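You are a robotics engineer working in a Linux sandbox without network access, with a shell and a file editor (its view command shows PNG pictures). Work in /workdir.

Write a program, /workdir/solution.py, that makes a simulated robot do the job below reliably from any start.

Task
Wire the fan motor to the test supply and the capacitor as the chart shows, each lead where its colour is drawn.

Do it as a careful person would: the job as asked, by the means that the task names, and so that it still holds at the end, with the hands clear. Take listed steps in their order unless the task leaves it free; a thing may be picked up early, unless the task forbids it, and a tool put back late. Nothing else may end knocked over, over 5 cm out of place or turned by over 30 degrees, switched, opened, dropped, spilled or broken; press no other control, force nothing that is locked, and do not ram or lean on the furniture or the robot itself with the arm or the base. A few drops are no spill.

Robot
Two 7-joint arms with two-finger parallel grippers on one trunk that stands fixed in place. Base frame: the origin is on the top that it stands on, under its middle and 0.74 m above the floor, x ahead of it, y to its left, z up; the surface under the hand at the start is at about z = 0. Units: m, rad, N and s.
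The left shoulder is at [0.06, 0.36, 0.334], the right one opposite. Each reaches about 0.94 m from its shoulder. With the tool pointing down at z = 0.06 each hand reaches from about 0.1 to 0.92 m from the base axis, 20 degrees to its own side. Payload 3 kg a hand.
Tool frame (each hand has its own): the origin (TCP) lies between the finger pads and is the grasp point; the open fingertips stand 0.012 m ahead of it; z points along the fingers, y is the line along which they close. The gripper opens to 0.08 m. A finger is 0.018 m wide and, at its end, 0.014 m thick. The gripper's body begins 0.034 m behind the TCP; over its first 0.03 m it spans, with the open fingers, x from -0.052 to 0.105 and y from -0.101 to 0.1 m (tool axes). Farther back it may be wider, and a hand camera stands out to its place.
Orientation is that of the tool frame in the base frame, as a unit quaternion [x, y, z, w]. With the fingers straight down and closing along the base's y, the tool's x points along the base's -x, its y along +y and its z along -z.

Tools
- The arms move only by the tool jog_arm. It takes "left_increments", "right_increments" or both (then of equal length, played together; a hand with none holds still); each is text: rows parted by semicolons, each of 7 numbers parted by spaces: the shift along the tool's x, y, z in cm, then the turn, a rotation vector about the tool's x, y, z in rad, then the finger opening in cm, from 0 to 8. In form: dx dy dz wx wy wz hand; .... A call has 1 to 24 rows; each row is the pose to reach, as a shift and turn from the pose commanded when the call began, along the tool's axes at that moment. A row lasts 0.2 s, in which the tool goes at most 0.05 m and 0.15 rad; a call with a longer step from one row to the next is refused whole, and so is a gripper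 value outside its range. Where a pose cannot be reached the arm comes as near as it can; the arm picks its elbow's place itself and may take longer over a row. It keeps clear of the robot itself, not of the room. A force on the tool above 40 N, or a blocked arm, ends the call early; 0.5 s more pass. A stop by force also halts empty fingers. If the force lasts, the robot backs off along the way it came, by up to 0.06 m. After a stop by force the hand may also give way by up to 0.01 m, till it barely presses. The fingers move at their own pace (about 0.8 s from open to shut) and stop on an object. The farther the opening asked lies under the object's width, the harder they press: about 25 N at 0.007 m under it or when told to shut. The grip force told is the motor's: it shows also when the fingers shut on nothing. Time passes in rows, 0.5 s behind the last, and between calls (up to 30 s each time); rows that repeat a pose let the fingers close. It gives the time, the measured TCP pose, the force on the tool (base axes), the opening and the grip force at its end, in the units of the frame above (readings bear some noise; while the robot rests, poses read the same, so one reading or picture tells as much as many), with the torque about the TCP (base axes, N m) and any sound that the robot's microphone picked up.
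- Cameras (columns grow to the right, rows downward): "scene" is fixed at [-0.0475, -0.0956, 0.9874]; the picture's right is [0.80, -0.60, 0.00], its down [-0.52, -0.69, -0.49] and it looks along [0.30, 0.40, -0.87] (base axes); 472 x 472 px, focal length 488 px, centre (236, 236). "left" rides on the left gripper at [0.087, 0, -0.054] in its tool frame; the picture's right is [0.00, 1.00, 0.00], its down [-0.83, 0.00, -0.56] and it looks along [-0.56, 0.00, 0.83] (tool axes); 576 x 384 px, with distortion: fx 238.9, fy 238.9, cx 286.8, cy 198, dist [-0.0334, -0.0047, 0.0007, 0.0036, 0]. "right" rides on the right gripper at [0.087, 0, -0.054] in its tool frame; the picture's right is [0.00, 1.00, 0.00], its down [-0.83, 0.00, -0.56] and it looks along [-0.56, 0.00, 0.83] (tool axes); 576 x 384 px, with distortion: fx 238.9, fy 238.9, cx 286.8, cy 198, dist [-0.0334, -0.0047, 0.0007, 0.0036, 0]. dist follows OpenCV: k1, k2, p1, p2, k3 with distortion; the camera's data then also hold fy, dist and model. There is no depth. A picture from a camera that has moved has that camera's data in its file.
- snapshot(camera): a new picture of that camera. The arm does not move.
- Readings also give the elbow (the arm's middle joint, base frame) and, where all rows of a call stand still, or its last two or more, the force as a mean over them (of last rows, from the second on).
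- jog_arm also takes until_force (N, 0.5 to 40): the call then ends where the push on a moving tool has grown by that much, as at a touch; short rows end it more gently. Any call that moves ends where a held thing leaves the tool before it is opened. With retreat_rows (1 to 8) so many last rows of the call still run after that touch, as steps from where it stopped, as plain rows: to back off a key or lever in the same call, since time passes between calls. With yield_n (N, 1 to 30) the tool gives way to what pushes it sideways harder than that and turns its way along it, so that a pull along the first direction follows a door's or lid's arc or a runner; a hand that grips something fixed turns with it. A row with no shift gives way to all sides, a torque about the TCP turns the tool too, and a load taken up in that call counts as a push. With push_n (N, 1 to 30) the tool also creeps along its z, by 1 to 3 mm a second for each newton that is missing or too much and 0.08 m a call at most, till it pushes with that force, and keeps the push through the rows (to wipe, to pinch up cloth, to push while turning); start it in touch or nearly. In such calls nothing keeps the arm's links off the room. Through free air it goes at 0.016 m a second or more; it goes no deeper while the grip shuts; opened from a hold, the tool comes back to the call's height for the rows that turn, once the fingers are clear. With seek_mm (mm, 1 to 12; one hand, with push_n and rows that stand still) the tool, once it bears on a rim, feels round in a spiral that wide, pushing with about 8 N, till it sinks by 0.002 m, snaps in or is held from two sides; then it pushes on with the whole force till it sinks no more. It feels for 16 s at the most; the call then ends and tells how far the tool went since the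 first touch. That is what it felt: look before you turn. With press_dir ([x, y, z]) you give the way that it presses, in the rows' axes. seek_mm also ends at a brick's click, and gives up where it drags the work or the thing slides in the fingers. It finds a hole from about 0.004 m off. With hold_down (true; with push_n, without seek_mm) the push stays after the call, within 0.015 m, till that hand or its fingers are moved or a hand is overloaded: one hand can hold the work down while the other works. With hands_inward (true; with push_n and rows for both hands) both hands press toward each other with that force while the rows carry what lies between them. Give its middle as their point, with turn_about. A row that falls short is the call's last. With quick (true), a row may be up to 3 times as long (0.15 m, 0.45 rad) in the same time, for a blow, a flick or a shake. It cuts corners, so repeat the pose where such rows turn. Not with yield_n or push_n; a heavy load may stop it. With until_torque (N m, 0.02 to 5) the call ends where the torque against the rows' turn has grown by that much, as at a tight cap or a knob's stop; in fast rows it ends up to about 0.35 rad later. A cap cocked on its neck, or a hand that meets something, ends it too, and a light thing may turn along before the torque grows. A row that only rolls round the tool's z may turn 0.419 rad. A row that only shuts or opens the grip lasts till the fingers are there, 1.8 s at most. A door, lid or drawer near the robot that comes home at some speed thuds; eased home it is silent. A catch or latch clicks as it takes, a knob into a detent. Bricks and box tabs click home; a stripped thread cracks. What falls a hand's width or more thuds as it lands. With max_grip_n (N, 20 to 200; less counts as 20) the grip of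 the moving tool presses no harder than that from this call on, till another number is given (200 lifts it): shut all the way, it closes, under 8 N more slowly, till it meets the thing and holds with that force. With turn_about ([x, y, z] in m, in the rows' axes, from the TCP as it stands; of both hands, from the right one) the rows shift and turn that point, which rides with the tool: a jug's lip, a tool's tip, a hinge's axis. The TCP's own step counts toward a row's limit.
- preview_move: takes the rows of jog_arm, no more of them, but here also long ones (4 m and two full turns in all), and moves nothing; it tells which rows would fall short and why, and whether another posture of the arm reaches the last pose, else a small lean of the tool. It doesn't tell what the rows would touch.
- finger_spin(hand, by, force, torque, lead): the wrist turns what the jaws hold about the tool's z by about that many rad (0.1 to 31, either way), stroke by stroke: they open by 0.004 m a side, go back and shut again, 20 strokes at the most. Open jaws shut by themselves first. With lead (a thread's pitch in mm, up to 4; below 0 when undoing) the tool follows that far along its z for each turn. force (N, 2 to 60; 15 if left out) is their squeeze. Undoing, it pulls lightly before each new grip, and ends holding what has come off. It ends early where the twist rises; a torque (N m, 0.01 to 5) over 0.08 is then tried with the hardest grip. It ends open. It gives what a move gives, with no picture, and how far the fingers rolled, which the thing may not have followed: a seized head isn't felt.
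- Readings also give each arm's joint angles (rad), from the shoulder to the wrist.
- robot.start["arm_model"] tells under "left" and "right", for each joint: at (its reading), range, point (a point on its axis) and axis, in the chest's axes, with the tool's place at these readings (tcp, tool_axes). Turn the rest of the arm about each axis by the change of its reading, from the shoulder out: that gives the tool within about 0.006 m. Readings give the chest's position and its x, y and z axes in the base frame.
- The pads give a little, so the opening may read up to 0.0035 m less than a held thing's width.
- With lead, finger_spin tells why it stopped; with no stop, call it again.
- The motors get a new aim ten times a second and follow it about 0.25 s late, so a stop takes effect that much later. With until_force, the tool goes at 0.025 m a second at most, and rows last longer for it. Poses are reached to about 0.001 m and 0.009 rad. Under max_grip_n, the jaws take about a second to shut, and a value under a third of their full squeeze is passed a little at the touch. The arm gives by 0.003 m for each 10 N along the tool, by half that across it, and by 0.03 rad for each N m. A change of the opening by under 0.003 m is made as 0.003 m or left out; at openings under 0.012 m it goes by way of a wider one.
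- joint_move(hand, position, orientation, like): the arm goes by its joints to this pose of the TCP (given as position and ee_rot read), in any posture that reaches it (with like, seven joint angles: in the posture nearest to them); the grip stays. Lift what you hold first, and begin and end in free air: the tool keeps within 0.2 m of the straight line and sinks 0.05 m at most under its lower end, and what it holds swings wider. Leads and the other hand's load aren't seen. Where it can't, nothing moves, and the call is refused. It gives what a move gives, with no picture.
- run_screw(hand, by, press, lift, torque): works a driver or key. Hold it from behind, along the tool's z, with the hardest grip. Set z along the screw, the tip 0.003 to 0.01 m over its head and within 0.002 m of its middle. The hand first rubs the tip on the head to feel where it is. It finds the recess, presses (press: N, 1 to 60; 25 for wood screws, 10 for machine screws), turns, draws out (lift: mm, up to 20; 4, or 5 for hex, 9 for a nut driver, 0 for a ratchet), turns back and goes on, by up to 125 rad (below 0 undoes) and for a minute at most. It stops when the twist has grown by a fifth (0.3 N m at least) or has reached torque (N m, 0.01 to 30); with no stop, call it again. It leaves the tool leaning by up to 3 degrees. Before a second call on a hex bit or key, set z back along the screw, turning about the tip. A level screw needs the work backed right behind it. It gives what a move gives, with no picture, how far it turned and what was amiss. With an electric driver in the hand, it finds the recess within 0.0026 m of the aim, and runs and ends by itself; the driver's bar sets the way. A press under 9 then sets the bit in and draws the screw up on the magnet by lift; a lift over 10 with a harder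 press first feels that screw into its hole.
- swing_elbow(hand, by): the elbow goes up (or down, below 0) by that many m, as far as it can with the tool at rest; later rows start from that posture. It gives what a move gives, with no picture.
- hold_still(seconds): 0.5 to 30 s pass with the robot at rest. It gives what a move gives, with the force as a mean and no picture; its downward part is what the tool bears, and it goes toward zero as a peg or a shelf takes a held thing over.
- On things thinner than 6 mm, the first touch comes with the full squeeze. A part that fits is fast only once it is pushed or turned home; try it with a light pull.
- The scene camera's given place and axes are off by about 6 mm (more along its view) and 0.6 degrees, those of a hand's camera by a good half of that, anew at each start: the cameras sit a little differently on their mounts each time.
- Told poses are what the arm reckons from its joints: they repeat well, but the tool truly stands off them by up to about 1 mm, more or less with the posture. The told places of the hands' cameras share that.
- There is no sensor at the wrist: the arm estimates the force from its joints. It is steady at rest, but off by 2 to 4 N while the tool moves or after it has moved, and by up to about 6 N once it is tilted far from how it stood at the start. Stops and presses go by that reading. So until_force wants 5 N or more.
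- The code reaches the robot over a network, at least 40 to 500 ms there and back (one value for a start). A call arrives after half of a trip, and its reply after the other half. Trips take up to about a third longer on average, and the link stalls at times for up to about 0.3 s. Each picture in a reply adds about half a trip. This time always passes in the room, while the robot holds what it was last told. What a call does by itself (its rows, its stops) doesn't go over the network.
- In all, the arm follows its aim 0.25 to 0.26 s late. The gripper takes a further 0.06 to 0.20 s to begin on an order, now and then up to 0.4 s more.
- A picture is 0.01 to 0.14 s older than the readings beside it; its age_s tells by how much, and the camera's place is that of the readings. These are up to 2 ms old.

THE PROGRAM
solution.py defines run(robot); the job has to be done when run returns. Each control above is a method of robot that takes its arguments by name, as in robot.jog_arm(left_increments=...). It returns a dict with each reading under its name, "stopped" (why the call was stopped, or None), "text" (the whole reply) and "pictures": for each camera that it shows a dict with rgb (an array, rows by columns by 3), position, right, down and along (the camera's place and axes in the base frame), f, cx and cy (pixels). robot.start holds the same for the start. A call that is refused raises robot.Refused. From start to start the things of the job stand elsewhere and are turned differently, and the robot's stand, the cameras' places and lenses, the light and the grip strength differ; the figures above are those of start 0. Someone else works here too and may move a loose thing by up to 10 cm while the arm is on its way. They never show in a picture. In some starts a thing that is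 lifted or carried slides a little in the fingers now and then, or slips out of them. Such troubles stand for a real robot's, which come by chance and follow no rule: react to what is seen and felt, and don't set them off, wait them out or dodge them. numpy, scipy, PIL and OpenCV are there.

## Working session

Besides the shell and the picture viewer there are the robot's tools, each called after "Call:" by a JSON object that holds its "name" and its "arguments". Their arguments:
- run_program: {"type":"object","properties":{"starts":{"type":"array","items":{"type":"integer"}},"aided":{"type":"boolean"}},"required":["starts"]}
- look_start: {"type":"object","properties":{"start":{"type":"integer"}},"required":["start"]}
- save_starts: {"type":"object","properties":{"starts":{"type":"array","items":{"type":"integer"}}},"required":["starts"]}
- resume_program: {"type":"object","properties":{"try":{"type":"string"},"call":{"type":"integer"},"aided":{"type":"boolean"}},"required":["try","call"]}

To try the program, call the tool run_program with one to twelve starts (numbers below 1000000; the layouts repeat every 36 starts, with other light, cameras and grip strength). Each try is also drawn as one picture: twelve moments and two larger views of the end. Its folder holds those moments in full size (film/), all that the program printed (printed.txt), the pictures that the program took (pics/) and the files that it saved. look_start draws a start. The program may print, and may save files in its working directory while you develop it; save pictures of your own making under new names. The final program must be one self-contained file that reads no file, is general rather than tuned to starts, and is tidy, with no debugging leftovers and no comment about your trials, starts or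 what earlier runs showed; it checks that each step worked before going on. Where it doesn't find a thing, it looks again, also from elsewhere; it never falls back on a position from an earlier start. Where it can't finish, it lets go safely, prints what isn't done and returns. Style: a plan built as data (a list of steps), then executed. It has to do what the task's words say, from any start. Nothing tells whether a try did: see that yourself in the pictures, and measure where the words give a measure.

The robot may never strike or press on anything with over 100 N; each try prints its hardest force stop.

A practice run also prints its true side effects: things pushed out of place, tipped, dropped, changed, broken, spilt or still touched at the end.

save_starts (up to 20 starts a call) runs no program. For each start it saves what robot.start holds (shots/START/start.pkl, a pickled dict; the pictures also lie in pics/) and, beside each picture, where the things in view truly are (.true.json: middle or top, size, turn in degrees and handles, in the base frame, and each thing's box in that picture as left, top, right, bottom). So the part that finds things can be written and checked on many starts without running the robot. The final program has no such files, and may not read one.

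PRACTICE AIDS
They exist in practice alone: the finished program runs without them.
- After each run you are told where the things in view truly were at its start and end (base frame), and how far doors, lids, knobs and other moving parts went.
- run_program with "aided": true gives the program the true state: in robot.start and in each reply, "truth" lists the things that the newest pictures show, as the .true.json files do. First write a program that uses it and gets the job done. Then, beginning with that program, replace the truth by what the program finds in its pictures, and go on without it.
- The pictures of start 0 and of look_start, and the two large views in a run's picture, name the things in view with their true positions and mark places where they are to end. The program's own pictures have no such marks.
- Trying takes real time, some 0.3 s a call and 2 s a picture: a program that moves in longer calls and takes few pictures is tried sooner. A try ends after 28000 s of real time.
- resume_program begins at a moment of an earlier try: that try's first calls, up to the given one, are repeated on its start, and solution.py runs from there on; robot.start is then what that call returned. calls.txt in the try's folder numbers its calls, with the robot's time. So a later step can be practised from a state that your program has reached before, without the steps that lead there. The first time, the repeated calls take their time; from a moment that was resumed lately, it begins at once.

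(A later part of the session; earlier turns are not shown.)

```bash
cd /workdir && cat src/bench.py src/plan.py
```

```text
# ---------------------------------------------------------------- looking round

CAMERA = np.array([0.087, 0, -0.054])
CAMERA_DROP = np.radians(56)  # how far the camera looks down when the fingers point straight down
# Where the panels and the chart may stand, until they are found.
PANEL_AREA = [Box((0.2, 0.12, 0), (0.45, 0.76, 0.135)),
              Box((0, 0.17, -0.07), (0.3, 0.71, 0), (0.36, 0, 0.14), turn(1, -np.radians(68))),
              Box((-2, 0.98, 0), (2, 2, 2)), Box((0.15, -0.9, 0), (0.9, -0.08, 0.15)), Box((0.35, -0.9, 0), (0.9, -0.05, 0.27))]
# Places from which to look for the sockets, and where to aim.
SOCKET_VIEWS = (((0.05, 0.68, 0.18), (0.25, 0.58, 0.04)), ((0.06, 0.6, 0.15), (0.25, 0.53, 0.04)),
                ((0.11, 0.13, 0.2), (0.25, 0.25, 0.04)), ((0.08, 0.16, 0.16), (0.25, 0.27, 0.04)),
                ((0.02, 0.72, 0.14), (0.25, 0.64, 0.04)), ((0.1, 0.08, 0.15), (0.25, 0.22, 0.04)),
                ((0.03, 0.57, 0.2), (0.25, 0.5, 0.04)))
SPOTS = grid(np.arange(-0.08, 0.6, 0.025), np.arange(-0.14, 1.0, 0.025), [HALF])
TETHER = 0.3  # how far apart the boots of a lead's plugs may be taken

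# A loose plug: its spot (x, y, yaw), spots along its cable, and how often a lead had been taken when it was seen.
Plug = namedtuple("Plug", "colour spot cable seen")


def camera_pose(eye, yaw, drop, roll=0.0):
    """The tool's pose that puts its camera at the eye, looking along yaw and down by drop."""
    axes = turn(2, yaw) @ turn(1, drop) @ turn(0, roll) @ turn(1, -CAMERA_DROP) @ DOWN
    return eye - axes @ CAMERA, axes


def poses_to_see(eye, target):
    """Tool poses that show the target from about the eye, the truest first."""
    outward = np.sign(eye[1] - 0.36)
    poses = []
    for shift in ((0, 0, 0), (0, 0, 0.02), (0, 0.02 * outward, 0), (0, 0.03 * outward, 0.03), (-0.03, 0.03 * outward, 0.05)):
        place_of_eye = np.add(eye, shift)
        x, y, z = unit(target - place_of_eye)
        poses += [camera_pose(place_of_eye, np.arctan2(y, x), np.arcsin(-z) + tip, roll)
                  for tip in (0, 0.2, -0.2) for roll in (0, 0.3, -0.3)]
    return poses


def in_sight(pose, points):
    """How well a hand's camera shows points on the bench, from 0 to 1, if nothing stands between."""
    eye = pose[0] + pose[1] @ CAMERA
    ahead, side, up = ((points - eye) @ pose[1] @ DOWN @ turn(1, CAMERA_DROP)).T
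    framed = (np.abs(side) < 1.05 * ahead) & (up > -0.68 * ahead) & (up < 0.25 * ahead)
    return framed * ramp(norm(points - eye), 0.5, 0.2) * ramp(unit(eye - points)[:, 2], 0.45, 0.9)


def lying(spot):
    """The frame of a plug on the bench: at the front of its body, x along the pin."""
    return np.r_[spot[:2], HALF], turn(2, spot[2])


class Bench:
    """What is known of the bench, and the ways to find out more."""

    def __init__(self, body):
        self.body = body
        self.mounts = {hand: np.zeros(6) for hand in HANDS}
        self.views = [(hand, View(body.state["pictures"][hand])) for hand in HANDS]
        self.sightings = []
        self.panels = None
        self.chart = None
        self.loose = []
        self.taken = 0
        self.seated = set()
        self.outlooks = []
        body.furniture = PANEL_AREA

    def mouth(self, socket):
        return socket_places(self.panels)[list(NAMES).index(socket)]

    def anchor(self, colour):
        """The boot of the plug of this colour that is already seated, if there is one."""
        return next((self.mouth(s) - (BODY + BOOT) * EX for s in self.seated if self.chart[s] == colour), None)

    def plugs(self, colour):
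        return [plug for plug in self.loose if plug.colour == colour]

    def due(self, colour):
        """How many plugs of a colour must still lie loose."""
        return 2 - sum(self.chart[socket] == colour for socket in self.seated)

    def set_clutter(self, target=None):
        """Counts all plugs but the target as obstacles."""
        self.body.clutter = (
            [Box((-BODY - BOOT - 0.01, -0.008, -0.012), (0, 0.008, 0.008), self.mouth(socket)) for socket in self.seated]
            + [Box((-BODY - BOOT / 2, -HALF, -HALF), (0, HALF, HALF), *lying(plug.spot)) for plug in self.loose if plug is not target])

    def picture(self, hand):
        return View(self.body.robot.snapshot(camera=hand)["pictures"][hand], self.mounts[hand])

    def look(self, hand, poses):
        """A picture from the first of the poses that the hand can get to, or None."""
        body = self.body
        body.park(other(hand))
        own, room = body.tool_clearance(poses, body.width(hand))
        for i in np.flatnonzero((own > 0.005) & (room > 0.012))[:40]:
            q = body.postures(hand, poses[i])
            if len(q):
                try:
                    body.go(hand, q[(body.effort(hand, q) + body.strain(hand, q)).argmin()])
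                    return self.picture(hand)
                except Trouble as why:
                    print(why)
        return None

    def survey(self):
        """Finds the sockets, and with their help how the cameras sit on the hands."""
        body, rings, pads = self.body, np.zeros((0, 3)), []
        for hand in HANDS:
            body.grip(hand, 0.03)
        body.park("right")
        pads += self.pads("right", self.picture("right"))
        for count, (eye, target) in enumerate(SOCKET_VIEWS, 1):
            view = self.look("left", poses_to_see(eye, target))
            if view is None:
                continue
            self.views.append(("left", view))
            pads += self.pads("left", view)
            rings = np.vstack([rings] + [ring[0] for ring in find_rings(view, (0.15, 0.08), (0.36, 0.8))])
            if count < 4 or len(rings) < 4:
                continue
            panels = match_panels(rings)[0]
            for _ in range(3):
                sockets = [(hand, view, *seen) for hand, view in self.views[2:] for seen in sight_sockets(view, panels)]
                panels, mounts = adjust(sockets + pads, panels)
            if np.bincount([PANEL[seen[2]] for seen in sockets], minlength=3).min() >= 3:
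                self.panels, self.mounts, body.furniture = panels, mounts, furniture(panels)
                for hand, view in self.views:
                    view.correct(mounts[hand])
                return
        raise Trouble("the sockets were not found")

    def pads(self, hand, view):
        return [(hand, view, *seen) for seen in sight_pads(view, *self.body.pose(hand), self.body.width(hand))]

    def read_chart(self):
        origin, axes = easel_frame(self.panels)
        dots = origin + 0.18 * axes[:, 0]
        for shift in ((-0.24, 0, 0.08), (-0.2, -0.05, 0.14), (-0.2, 0.05, 0.14), (-0.26, -0.08, 0.0)):
            view = self.look("left", poses_to_see(dots + shift, dots + 0.04 * EZ))
            self.chart = view and read_chart(view, self.panels)
            if self.chart:
                return
        raise Trouble("the chart could not be read")

    def hidden(self, hand, view, points):
        """Which points lie behind furniture, seated plugs or the robot."""
        body = self.body
        balls = np.vstack([body.arms[hand].balls(body.joints(hand), body.width(hand))[0], body.resting[other(hand)]])
        radii = np.tile(RADII + 0.003 * FINGER, 2)
        keep = norm(balls - view.position) > radii + 0.025
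        offsets, rays = balls[keep] - view.position, unit(points - view.position)
        along = np.clip(rays @ offsets.T, 0, norm(points - view.position)[:, None])
        behind = (norm(offsets - along[..., None] * rays[:, None]) < radii[keep]).any(1)
        seated = [Box((-BODY - BOOT, -HALF, -HALF), (0, HALF, HALF), self.mouth(socket)) for socket in self.seated]
        return behind | np.any([box.hides(view.position, points) for box in body.furniture + POLE_BASE + [POLE] + seated], 0)

    def note(self, hand, view, least=0.55):
        """Takes note of the loose plugs in a picture; tells how well it shows each spot of the bench."""
        def hidden(points):
            return self.hidden(hand, view, points) | (norm(points - view.position) > 0.5)

        def shown(points):
            return in_sight(self.body.pose(hand), points) * ~hidden(points)

        maps, loose = colour_maps(view), []
        for colour in filter(self.due, COLOURS):
            known = self.plugs(colour)
            for spot, _ in find_plugs(view, maps, colour, hidden, least)[:self.due(colour)]:
                cable = trace_cable(view, maps[colour], spot)
                for same in [plug for plug in known if norm(middle_of(plug.spot) - middle_of(spot)) < 0.02]:
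                    known = [plug for plug in known if plug is not same]
                    if same.seen == self.taken and len(same.cable) > len(cable) + 2:
                        cable = same.cable
                loose.append(Plug(colour, spot, cable, self.taken))
            known = [plug for plug in known if shown(middle_of(plug.spot)[None])[0] < 0.2]
            loose += known[:self.due(colour) - sum(plug.colour == colour for plug in loose)]
        self.loose = loose
        self.set_clutter()
        return shown(SPOTS)

    def list_outlooks(self):
        """Poses from which the left hand can look down on the bench, with what each of them shows."""
        foot = self.body.arms["left"].shoulder * [1, 1, 0]
        screens = self.body.furniture + POLE_BASE + [POLE, Box((-0.07, -0.07, 0), (0.07, 0.07, 0.4), foot)]
        for eye in grid(np.arange(0.02, 0.5, 0.09), np.arange(0, 0.95, 0.09), (0.2, 0.3)):
            clear = ~np.any([box.hides(eye, SPOTS) for box in screens], 0)
            poses = [camera_pose(eye, yaw, drop) for yaw in np.arange(8) * PI / 4 for drop in (1.15, 1.55)]
            own, room = self.body.tool_clearance(poses, 0.03)
            self.outlooks += [(pose, in_sight(pose, SPOTS) * clear) for pose, free in zip(poses, (own > 0.03) & (room > 0.02)) if free]

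    def search(self, colour):
        """The loose plugs of a colour as they lie now. Looks where they most likely are, from a new place each time."""
        def fresh():
            return [plug for plug in self.plugs(colour) if plug.seen == self.taken]

        if not self.outlooks:
            self.list_outlooks()
        anchor = self.anchor(colour)
        ends = [self.mouth(socket) * [1, 1.5, 1] - 0.22 * EY for socket in NAMES[PANEL != 1] if self.chart[socket] == colour]
        hints = np.array([plug.spot[:2] for plug in self.plugs(colour)] + [end[:2] for end in ends])
        weight = 0.03 + np.exp(-gaps(SPOTS[:, :2], hints) ** 2 / 0.02).sum(1)
        if anchor is not None:
            weight *= norm(SPOTS - anchor) < TETHER + 0.1
        outlooks = self.outlooks
        for count in range(10):
            if len(fresh()) >= (self.due(colour) if count < 2 else 1):
                break
            outlooks = sorted(outlooks, key=lambda outlook: -outlook[1] @ weight)
            view = self.look("left", [pose for pose, _ in outlooks])
            if view is None:
                break
            outlooks = [outlook for outlook in outlooks if norm(outlook[0][0] + outlook[0][1] @ CAMERA - view.position) > 0.04]
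            weight = weight * (1 - 0.9 * ramp(self.note("left", view, 0.55 if count < 3 else 0.43), 0, 0.4))
        if not fresh():
            raise Trouble(f"no loose {colour} plug was found")
        return fresh()


# ---------------------------------------------------------------- planning

# A way to hold a lead: with the camera over the cable (flip 0) or over the pin (flip 1), the fingers leaning toward the
# pin by pitch, so far back from the plug's front, their tips reaching so far below its axis. A hold on the cable has a
# site: its spot (x, y, yaw) in the plug's frame.
Hold = namedtuple("Hold", "flip pitch back dip site", defaults=[None])
# A way to take or set a plug: the tool's poses on the way in, postures for the first of them, and their costs.
Way = namedtuple("Way", "hand hold plug poses postures costs")

PLUG_HOLDS = [Hold(flip, np.radians(pitch), back, 0.004)
              for flip, pitches in ((0, (10, 18, 25, 31)), (1, (0, 6, 12, 20, 35)))
              for pitch in pitches for back in (0.012, 0.016, 0.02)]
MOVE_HOLDS = [Hold(flip, np.radians(pitch), back, 0.004)
              for flip, pitches in ((0, (-40, -20, 0, 25)), (1, (-25, 0, 20, 40))) for pitch in pitches for back in (0.012, 0.022)]
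CABLE_HOLDS = [Hold(flip, np.radians(pitch), 0.0, 0.0058) for flip in (0, 1) for pitch in (0, 15, -15)]
OPEN, AJAR = 0.026, 0.02
HOVER = 0.06
STAGES = grid(np.arange(0.02, 0.45, 0.025), np.arange(-0.04, 0.92, 0.025), np.arange(12) * PI / 6)
STAGE_OUTLINE = np.array([(PIN, 0), (-BODY / 2, 0), (-BODY - BOOT, 0), (-0.08, 0)])


def grasp(frame, hold):
    """The tool's pose that holds a plug."""
    origin, axes = frame
    if hold.site:
        origin, axes = origin + axes @ [*hold.site[:2], 0], axes @ turn(2, hold.site[2])
    rise = 0.012 * np.cos(hold.pitch) + 0.009 * abs(np.sin(hold.pitch)) - hold.dip
    return (origin + axes @ [-hold.back - rise * np.tan(hold.pitch), 0, rise],
            axes @ turn(1, -hold.pitch) @ DOWN @ turn(2, PI * hold.flip))


def held_frame(pose, hold):
    """The frame of a plug that the tool holds."""
    position, axes = grasp((np.zeros(3), np.eye(3)), hold)
    return pose[0] - pose[1] @ axes.T @ position, pose[1] @ axes.T


def tightness(own, room):
    """A cost for small gaps between the tool and the robot or the room."""
    return 2 * np.exp(-own.clip(0) / 0.008) + 2 * np.exp(-room.clip(0) / 0.004) + BARRED * ((own < 0) | (room < 0.0005))


class Planner:
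    """Finds routes: pairs of a way to take a plug and a way to set it, with a path between them."""

    def __init__(self, body, bench):
        self.body, self.bench = body, bench
        self.doubt = 0.0

    def way(self, hand, hold, plug, poses, cost):
        with self.body.alone(hand):
            q = self.body.postures(hand, poses[0])
            if not len(q):
                return []
            steps = [between(a, b, share) for a, b in zip(poses, poses[1:]) for share in (0.34, 0.67, 1)]
            costs = self.body.track(hand, q, steps)[1] + cost + (hand == "right") + self.doubt * self.body.random.random()
        return [Way(hand, hold, plug, poses, q[costs < BARRED], costs[costs < BARRED])] if costs.min() < BARRED else []

    def ways_to_socket(self, socket):
        """The best ways to push a plug into a socket, a few for each kind of hold."""
        self.bench.set_clutter()
        options = [(hold, roll, gap) for hold in PLUG_HOLDS for roll in np.radians(np.arange(-40, 41, 10)) for gap in (0.003, 0.008)]
        paths = []
        for hold, roll, gap in options:
            home = grasp((self.bench.mouth(socket), turn(0, roll)), hold)
            before = shifted(home, -(PIN + gap) * EX)
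            paths.append([shifted(before, 0.035 * EZ), before, home])
        costs = tightness(*self.body.tool_clearance(sum(paths, []), AJAR)).reshape(-1, 3).max(1)
        costs += [0.5 * abs(roll) + 0.3 * (gap < 0.005) + 30 * abs(hold.back - 0.016) for hold, roll, gap in options]
        ways, tried = [], set()
        for i in np.argsort(costs)[:(costs < BARRED).sum()]:
            hold, roll, _ = options[i]
            for hand in HANDS:
                if (hand, hold[:2], roll) not in tried and sum((way.hand, way.hold[:2]) == (hand, hold[:2]) for way in ways) < 2:
                    tried.add((hand, hold[:2], roll))
                    ways += self.way(hand, hold, None, paths[i], costs[i])
        return ways

    def snag(self, plug, hold):
        """A cost for cables that lie where the fingers come down."""
        origin, axes = grasp(lying(plug.spot), hold._replace(pitch=0))
        cost = 0
        for lead in self.bench.loose:
            local = np.abs((lead.cable[:, :2] - origin[:2]) @ axes[:2, :2])
            aside = local[:, 1] > (0.008 if lead.colour == plug.colour else -1)
            cost += 3 * (aside & (local[:, 0] < 0.015) & (local[:, 1] < OPEN / 2 + 0.016)).any()
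        return cost

    def ways_to_plug(self, plug, grips):
        """The ways to take a plug off the bench, or to lay it there, with the given pairs of hand and hold."""
        ways = []
        for hand, hold in grips:
            pose = grasp(lying(plug.spot), hold)
            paths = [[withdrawn(pose, HOVER), pose], [shifted(pose, HOVER * EZ), pose]]
            poses = [between(*path, share) for path in paths for share in (0, 0.5, 1)]
            costs = tightness(*self.body.tool_clearance(poses, OPEN)).reshape(2, 3).max(1)
            if costs.min() < BARRED:
                ways += self.way(hand, hold, plug, paths[costs.argmin()], costs.min() + self.snag(plug, hold))
        return ways

    def ways_to_move(self, plug):
        """The ways to take a plug that is only to be laid elsewhere: by its body, or by the cable near it."""
        self.bench.set_clutter(plug)
        ways = self.ways_to_plug(plug, [(hand, hold) for hand in HANDS for hold in MOVE_HOLDS])
        self.bench.set_clutter()
        sites = 0
        for count, spot in list(enumerate(plug.cable))[1:-1:2]:
            site = (*(spot - plug.spot)[:2] @ turn(2, plug.spot[2])[:2, :2], spot[2] - plug.spot[2])
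            found = self.ways_to_plug(plug, [(hand, hold._replace(site=site)) for hand in HANDS for hold in CABLE_HOLDS])
            ways += [way._replace(costs=way.costs + 2.5 + 0.2 * count + 2 * abs(way.hold.pitch)) for way in found]
            sites += bool(found)
            if sites == 3:
                break
        return sorted(ways, key=lambda way: way.costs.min())

    def leeway(self, colour, hold, ceiling=0.26):
        """Bounds for the tool while it carries a plug: low, the plug clear of the room, and slack in the lead."""
        origin, axes = held_frame((np.zeros(3), np.eye(3)), hold)
        ends = np.array([origin + axes[:, 0] * x for x in (PIN, 0, -BODY - BOOT)])
        anchor = self.bench.anchor(colour)

        def spare(positions, frames):
            points = positions[:, None] + ends @ np.swapaxes(frames, 1, 2)
            slack = TETHER - norm(points[:, 2] - (points[:, 2] if anchor is None else anchor))
            return np.min([self.body.room(points, 0.0), ceiling - positions[:, 2], 0.1 * (-0.3 - frames[:, 2, 2]), slack], 0)
        return spare

    def route(self, takes, puts, count=6):
        """The best way to take a plug and way to set it that can be joined, each with one posture, or None."""
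        body, pairs = self.body, []
        for take in takes:
            for put in puts:
                if (take.hand, take.hold) == (put.hand, put.hold):
                    costs = ((take.costs + 0.1 * body.effort(take.hand, take.postures))[:, None] + put.costs
                             + 0.7 * norm(take.postures[:, None] - put.postures))
                    for i, j in zip(*np.unravel_index(costs.argsort(None)[:2], costs.shape)):
                        pairs.append((costs[i, j], take._replace(postures=take.postures[i]), put._replace(postures=put.postures[j])))
        for cost, take, put in sorted(pairs, key=lambda pair: pair[0])[:count]:
            self.bench.set_clutter(take.plug)
            with body.alone(take.hand):
                path = body.find_path(take.hand, take.postures, put.postures, 0.013, self.leeway(take.plug.colour, take.hold))
            print("DBG   route", take.plug.colour, take.plug.spot.round(3), take.hand, take.hold.flip, round(np.degrees(take.hold.pitch)), take.hold.back, take.hold.site and np.round(take.hold.site, 2), "cost", round(cost, 1), "path", path and len(path))
            if path:
                return take, put
        return None

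    def route_to_socket(self, plugs, socket, puts):
        """Of a lead's two plugs it favours the one that leaves the other on the open side of the socket."""
        takes = []
        for plug in plugs:
            self.bench.set_clutter(plug)
            outward = np.sign(self.bench.mouth(socket)[1] - self.bench.panels[1, 1]) * heading(plug.spot[2] + PI / 2)[:2]
            inside = any((mate.spot - plug.spot)[:2] @ outward < 0 for mate in plugs)
            takes += [way._replace(costs=way.costs + 4 * inside) for way in self.ways_to_plug(plug, {put[:2] for put in puts})]
        return self.route(takes, puts)

    def stages(self, plug, puts):
        """Open spots to which a plug can be moved and from which it can be taken to its socket, the nearest first."""
        body, bench = self.body, self.bench
        bench.set_clutter(plug)
        outline = place(STAGES, STAGE_OUTLINE)
        strewn = np.vstack([np.zeros((1, 3))] + [np.vstack([lead.cable, middle_of(lead.spot)]) for lead in bench.loose
                                                 if lead.colour != plug.colour])
        free = np.min([body.room(outline, 0.0, -1.0), gaps(outline[..., :2], strewn[:, :2])[:, :3].min((1, 2)),
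                       norm(outline - body.arms["left"].shoulder * [1, 1, 0]).min(1) - 0.12, outline[..., 0].min(1) + 0.03], 0)
        shift = norm(STAGES[:, :2] - plug.spot[:2])
        costs = 12 * shift + 0.8 * np.abs(wrap(STAGES[:, 2] - plug.spot[2])) + 5 * np.exp(-free.clip(0) / 0.025)
        costs += self.doubt * body.random.random(len(STAGES)) + BARRED * (shift < 0.03)
        anchor = bench.anchor(plug.colour)
        if anchor is not None:
            costs += BARRED * (np.abs(norm(outline[:, 2] - anchor) - 0.16) > 0.1)
        tried, holds = [], {put.hold for put in puts}
        for spot in STAGES[np.argsort(costs)[:min((costs < BARRED).sum(), 1500)]]:
            if any(norm(spot[:2] - old[:2]) < 0.06 and abs(wrap(spot[2] - old[2])) < 0.6 for old in tried):
                continue
            bench.set_clutter(plug)
            own, room = body.tool_clearance([grasp(lying(spot), hold) for hold in holds], 2 * OPEN)
            if np.minimum(own - 0.02, room - 0.01).max() > 0:
                tried.append(spot)
                yield plug._replace(spot=spot, cable=plug.cable[:0])

    def route_to_stage(self, takes, puts):
        """A route that lays a plug where it can be taken for one of the ways to its socket."""
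        for plug in {id(take.plug): take.plug for take in takes}.values():
            chosen = [take for take in takes if take.plug is plug][:8]
            for _, stage in zip(range(12), self.stages(plug, puts)):
                lays = self.ways_to_plug(stage, {take[:2] for take in chosen})
                if lays and self.route(self.ways_to_plug(stage, {put[:2] for put in puts}), puts, 2):
                    route = self.route(chosen, lays, 3)
                    if route:
                        return route
        return None
```

```bash
cd /workdir && cat src/task.py my/debug.py my/sol_dev.py my/dev.py my/fake.py my/t2.py
```

```text
# ---------------------------------------------------------------- the job

class Job:
    def __init__(self, robot):
        self.body = Body(robot)
        self.bench = Bench(self.body)
        self.planner = Planner(self.body, self.bench)
        self.held = None

    def aim(self, way):
        """Looks at what is to be taken from close by; gives the pose that takes it."""
        bench, hold, (colour, spot, _, _) = self.bench, way.hold, way.plug
        view = bench.picture(way.hand)
        bench.note(way.hand, view)
        if hold.site:
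            expected = np.r_[place(spot, np.array([hold.site]))[0, :2], spot[2] + hold.site[2]]
            found = fit_cable(view, colour_maps(view)[colour], expected)
        else:
            plug = min(bench.plugs(colour), key=lambda seen: norm(seen.spot[:2] - spot[:2]), default=None)
            bench.set_clutter(plug)
            expected, found = spot, plug and plug.spot
        if found is None or norm(found[:2] - expected[:2]) > 0.02 or abs(wrap(found[2] - expected[2])) > 0.4:
            bench.loose = [plug for plug in bench.loose if plug is not way.plug]
            raise Trouble(f"the {colour} lead is not where it was")
        print("DBG aim", ((found - expected) * [1000, 1000, 57]).round(1))
        return grasp(lying(found), hold._replace(site=None))

    def take(self, way):
        """Takes a plug or its cable off the bench."""
        body, bench, hand, colour = self.body, self.bench, way.hand, way.plug.colour
        bench.set_clutter()
        body.go(hand, way.postures)
        body.grip(hand, OPEN)
        pose = self.aim(way)
        above = shifted(pose, 0.35 * (way.poses[0][0] - way.poses[1][0]))
        own, room = body.tool_clearance([above, pose], OPEN)
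        if min(own.min(), room.min()) < -0.002:
            raise Trouble(f"there is no room to take the {colour} lead")
        bench.taken += 1
        if not (body.glide(hand, above) and body.glide(hand, pose, 0.005, until_force=12)):
            print("DBG down", ((body.pose(hand)[0] - pose[0]) * 1000).round(1), body.state["text"][-300:])
            body.glide(hand, way.poses[0])
            raise Trouble(f"the fingers did not get down to the {colour} lead")
        body.grip(hand, 0)
        self.held = way
        DEBUG(self, "grip")
        self.check_grip()
        body.glide(hand, way.poses[0])
        self.check_grip()

    def holding(self):
        width = self.body.width(self.held.hand)
        return 0.001 < width < 0.007 if self.held.hold.site else 0.0105 < width < 0.0145

    def check_grip(self):
        if not self.holding():
            raise Trouble(f"the fingers do not hold the {self.held.plug.colour} lead ({self.body.width(self.held.hand)})")

    def carry(self, way):
        self.body.travel(way.hand, way.postures, self.planner.leeway(self.held.plug.colour, way.hold))
        self.check_grip()

    def release(self, away):
        hand = self.held.hand
        self.body.grip(hand, AJAR)
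        self.held = None
        self.body.glide(hand, away)

    def lay(self, way):
        """Lays what is held on the bench, and looks how it came to lie."""
        self.carry(way)
        self.body.glide(way.hand, between(*way.poses, 0.7))
        self.body.glide(way.hand, between(*way.poses, 0.98), 0.005, until_force=8)
        self.bench.loose = [way.plug if plug is self.held.plug else plug for plug in self.bench.loose]
        self.release(way.poses[0])
        self.bench.note(way.hand, self.bench.picture(way.hand))

    def push_in(self, socket, way):
        body, hand = self.body, way.hand
        self.carry(way)
        gate, before, home = way.poses
        if not (body.glide(hand, before, 0.005, until_force=12) or body.glide(hand, before, until_force=12)):
            print("DBG before", ((body.pose(hand)[0] - before[0]) * 1000).round(1), body.state["text"][-300:])
            body.glide(hand, gate)
            raise Trouble(f"the hand did not get before {socket}")
        DEBUG(self, "before")
        reply = body.jog(hand, [body.pose(hand)] * 3, push_n=30, seek_mm=4, press_dir=(EX @ body.pose(hand)[1]).tolist())
        print("DBG push", socket, ((body.pose(hand)[0] - home[0]) * 1000).round(1), "snap" in reply["text"], (reply["stopped"] or "")[28:90])
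        if "snap" not in reply["text"]:
            body.glide(hand, before, 0.005)
            body.glide(hand, gate)
            raise Trouble(f"the plug did not snap into {socket}")
        self.release(shifted(body.pose(hand), gate[0] - before[0] - 0.008 * EX))
        self.bench.seated.add(socket)

    def let_go(self, puts):
        """Lays down what the hand still holds, in the open if it can."""
        body, held = self.body, self.held
        if held is None:
            return
        if self.holding() and puts:
            origin, axes = held_frame(body.pose(held.hand), held.hold)
            plug = held.plug._replace(spot=np.r_[origin[:2], np.arctan2(axes[1, 0], axes[0, 0])])
            route = self.planner.route_to_stage([held._replace(plug=plug, postures=body.joints(held.hand)[None], costs=np.zeros(1))], puts)
            if route:
                try:
                    return self.lay(route[1])
                except Trouble as why:
                    print(why)
        pose = body.pose(held.hand)
        self.release(withdrawn(pose, np.clip(0.07 - pose[0][2], 0, HOVER)))

    def plug_in(self, socket):
        """Seats a plug of the charted colour; one that lies awkwardly is first moved into the open."""
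        bench, planner = self.bench, self.planner
        planner.doubt = 0.0
        for _ in range(8):
            puts = []
            try:
                plugs = bench.search(bench.chart[socket])
                puts = planner.ways_to_socket(socket)
                route = planner.route_to_socket(plugs, socket, puts)
                if route:
                    print("DBG direct", socket, self.body.state["time_s"])
                    self.take(route[0])
                    return self.push_in(socket, route[1])
                takes = sorted((way for plug in plugs for way in planner.ways_to_move(plug)), key=lambda way: way.costs.min())
                route = puts and planner.route_to_stage(takes, puts)
                if not route:
                    print("no way", socket, len(puts), len(takes), [(plug.spot.round(3).tolist(), len(plug.cable)) for plug in plugs])
                    break
                print("DBG move", socket, route[1].plug.spot.round(3), self.body.state["time_s"])
                self.take(route[0])
                self.lay(route[1])
            except Trouble as why:
                print(why)
                self.let_go(puts)
            planner.doubt += 0.5
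        print(f"no plug is in {socket}")


def run(robot):
    job = Job(robot)
    job.bench.survey()
    job.bench.read_chart()
    DEBUG(job, "survey")
    for socket in ("FEED", "LINK", "OUT", "START", "NEUTRAL", "COMMON", "LIVE", "MAIN"):
        job.plug_in(socket)
    for hand in HANDS:
        job.body.park(hand)
    DEBUG(job, "end")
import json,builtins
_log=open('log.txt','w')
def LOG(*a): builtins.print(*a,file=_log,flush=True)
def print(*a,**k):
    LOG(*a)
    if not str(a[0]).startswith('DBG'): builtins.print(*a,**k)
def DEBUG(job,tag):
    b=job.body; be=job.bench
    if tag=='survey':
        LOG('panels',be.panels.round(4).tolist(),'mounts',{h:(m*1000).round(1).tolist() for h,m in be.mounts.items()},'t',b.state['time_s'],''.join(c[0] for c in be.chart.values()))
        json.dump({'panels':be.panels.tolist(),'mounts':{h:m.tolist() for h,m in be.mounts.items()}},open('cal.json','w'))
    if tag in('grip','before') and 'truth' in b.robot.start:
        hand,colour,hold=job.held.hand,job.held.plug.colour,job.held.hold
        r=b.robot.snapshot(camera=hand); p,a=b.pose(hand); p0,a0=grasp((np.zeros(3),np.eye(3)),hold); F=a@a0.T; o=p-F@p0
        T=[t for t in r['truth'] if t['name']==colour+' plug']
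        if T:
            t=min(T,key=lambda t:norm(np.array(t['centre'])-p))
            LOG('  ',tag,'inhand',((np.array(t['centre'])-o)@F*1000+[12,0,0]).round(1),'tilt',t.get('tilt'),'w',b.width(hand),'t',b.state['time_s'])
        else: LOG('  ',tag,'no truth')
    if tag=='end': LOG('end',b.state['time_s'],sorted(be.seated))
for f in ('src/core','src/motion','src/vision','src/leads','src/panels','src/bench','src/plan','src/task','my/debug'): exec(compile(open(f'/workdir/{f}.py').read(),f,'exec'))
import glob,json,sys,time,pickle,os
for f in ('src/core','src/motion','src/vision','src/leads','src/panels','src/bench','src/plan','src/task'): exec(open(f'/workdir/{f}.py').read())
np.set_printoptions(precision=4,suppress=True,linewidth=170)
def load(f):
    d=json.load(open(f[:-4]+'.json')); d['rgb']=cv2.imread(f)[:,:,::-1]; return d
def pics(run,cam='left'): return [f for f in sorted(glob.glob(f'/workdir/runs/{run}/pics/*_{cam}.png')) if '/000_' not in f]
def truth_plugs(n):
    out={}
    for f in glob.glob(f'/workdir/shots/{n%36}/pics/*.true.json')+glob.glob(f'/workdir/runs/007_start{n}/pics/*.true.json'):
        for t in json.load(open(f))['things']:
            if t['name'].endswith(' plug') and 'yaw' in t:
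                d=heading(np.radians(t['yaw']+90)); out[tuple(np.round(t['centre'][:2],2))]=(t['name'].split()[0],np.array(t['centre'])*[1,1,0]+[0,0,.0065]+.012*d,np.arctan2(d[1],d[0]))
    return list(out.values())
OFFS={**{n:(0,0) for n in range(36)},4:(-.05,-.05),32:(-.05,0),10:(-.05,.05),27:(-.05,.05),29:(-.05,.05),2:(0,-.05),11:(0,-.05),25:(0,-.05)}
def draw(v,items,name=None,k=1):
    im=(255*(v.rgb/255)**.8).astype(np.uint8)[:,:,::-1].copy()
    if k!=1: im=cv2.resize(im,None,fx=k,fy=k,interpolation=cv2.INTER_CUBIC)
    for spot,txt in items:
        P=(v.project(place(spot,np.array([(.018,0),(0,0),(0,.0065),(-.028,.0065),(-.028,-.0065),(0,-.0065),(0,0)])))+.5)*k-.5
        cv2.polylines(im,[np.round(P*8).astype(np.int32)],False,(0,255,0),1,cv2.LINE_AA,3); cv2.putText(im,txt,tuple(int(a) for a in P[0]+6),0,.35,(255,255,255),1)
    if name: cv2.putText(im,name,(3,12),0,.45,(0,255,255),1)
    return im
def sheet(ims,cols,f='/workdir/my/z.png'):
    ims=list(ims)
    while len(ims)%cols: ims.append(ims[0]*0)
    cv2.imwrite(f,np.vstack([np.hstack(ims[i:i+cols]) for i in range(0,len(ims),cols)]))
def crop(v,spot,txt='',half=.04,S=250,img=None):
    c=v.project(place(spot,np.array([(-.01,0)])))[0]; h=max(int(half*v.focal[0]/abs((place(spot,np.zeros((1,2)))[0]-v.position)@v.axes[:,2])),12); k=S/(2*h); x0,y0=int(c[0])-h,int(c[1])-h
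    src=(255*(v.rgb/255)**.8).astype(np.uint8)[:,:,::-1] if img is None else cv2.cvtColor((np.clip(img,0,1)*255).astype(np.uint8),cv2.COLOR_GRAY2BGR)
    im=cv2.resize(cv2.copyMakeBorder(src,400,400,400,400,0)[y0+400:y0+400+2*h,x0+400:x0+400+2*h],(S,S),interpolation=cv2.INTER_CUBIC)
    P=(v.project(place(spot,np.array([(.018,0),(0,.0065),(-.028,.0065),(-.028,-.0065),(0,-.0065)])))+.5-[x0,y0])*k-.5
    for p in P: cv2.circle(im,tuple(int(round(a)) for a in p),1,(0,255,0),-1)
    cv2.putText(im,txt,(3,12),0,.4,(0,255,255),1); return im
def overlay(v,B,k=2,g=.7):
    im=cv2.resize((255*(v.rgb/255)**g).astype(np.uint8)[:,:,::-1],None,fx=k,fy=k,interpolation=cv2.INTER_CUBIC)
    def line(P):
        if (((P-v.position)@v.axes[:,2])<.03).any(): return
        cv2.polylines(im,[np.round(((v.project(P)+.5)*k-.5)*8).astype(np.int32)],False,(0,255,0),1,cv2.LINE_AA,3)
    for b in B:
        if b.round_about is not None:
            a=np.linspace(0,2*PI,30); j=b.round_about
            for s in (-1,1):
                L=np.zeros((30,3)); L[:,j]=s*b.half[j]; L[:,j-1]=np.cos(a)*b.half[j-1]; L[:,j-2]=np.sin(a)*b.half[j-1]; line(b.middle+L@b.axes.T)
            continue
        for j in range(3):
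            for s in ((1,1),(1,-1),(-1,1),(-1,-1)):
                L=np.zeros((8,3)); L[:,j]=np.linspace(-1,1,8); L[:,j-1],L[:,j-2]=s; line(b.middle+(L*b.half)@b.axes.T)
    return im

def DEBUG(*a): pass
def true_panels(n):
    ox,oy=OFFS[n%36]; return np.array([[.26+ox,.645+oy],[.26+ox,.49+oy],[.26+ox,.225+oy]])
CHART=dict(LIVE='red',MAIN='red',NEUTRAL='black',COMMON='black',LINK='yellow',FEED='yellow',START='blue',OUT='blue')
exec(open('/workdir/my/fake.py').read())
def fake_job(n):
    j=Job(Fake(n%36)); j.bench.panels=true_panels(n); j.body.furniture=furniture(j.bench.panels); j.bench.chart=CHART
    j.bench.loose=[Plug(c,np.r_[f[:2],y],np.array([np.r_[(f-heading(y)*(.052+.01*k))[:2],y] for k in range(12)]),0) for c,f,y in truth_plugs(n)]
    return j
import pickle,copy
class Fake:
    class Refused(Exception): pass
    def __init__(s,n):
        s.start=pickle.load(open(f'/workdir/shots/{n}/start.pkl','rb')); s.st={k:v for k,v in s.start.items() if k!='pictures'}; s.n=0
    def joint_move(s,hand,position,orientation,like):
        s.st=dict(s.st); s.st[hand+'_position']=position; s.st[hand+'_ee_rot']=orientation; s.st[hand+'_joint angles']=like; s.n+=1
        return s.st
    def snapshot(s,camera):
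        print('snap',camera,np.round(s.st[camera+'_position'],3),np.round(s.st[camera+'_joint angles'],2),s.n); return s.start
exec(open('/workdir/my/dev.py').read())
for n in map(int,sys.argv[1:]):
    j=fake_job(n); b=j.body; pl=j.planner; b.park('right'); out=[]; t=time.time()
    P=print; print=lambda *a:None
    for sock in ("FEED", "LINK", "OUT", "START", "NEUTRAL", "COMMON", "LIVE", "MAIN"):
        c=CHART[sock]; S=j.bench.plugs(c)
        if not S: out.append('?'); j.bench.seated.add(sock); continue
        puts=pl.ways_to_socket(sock)
        r=pl.route_to_socket(S,sock,puts); tag=''
        if not r and puts:
            takes=sorted((w for p in S for w in pl.ways_to_move(p)),key=lambda w:w.costs.min()); r=pl.route_to_stage(takes,puts); tag=('c' if r[0].hold.site else 'm')+f'{norm(r[0].plug.spot[:2]-r[1].plug.spot[:2])*100:.0f}' if r else f'--{len(takes)}'
        if r: sp=r[0].plug; out.append(f"{r[0].hand[0]}{r[0].hold.flip}/{np.degrees(r[0].hold.pitch):.0f}{tag}")
        else: out.append(tag or 'NOPUT'); sp=S[0]
        j.bench.loose=[p for p in j.bench.loose if p is not sp]; j.bench.seated.add(sock)
    print=P
    print(f'{n:2} {str(OFFS[n]):14}',' '.join(f'{o:9}' for o in out),round(time.time()-t),flush=True)
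```

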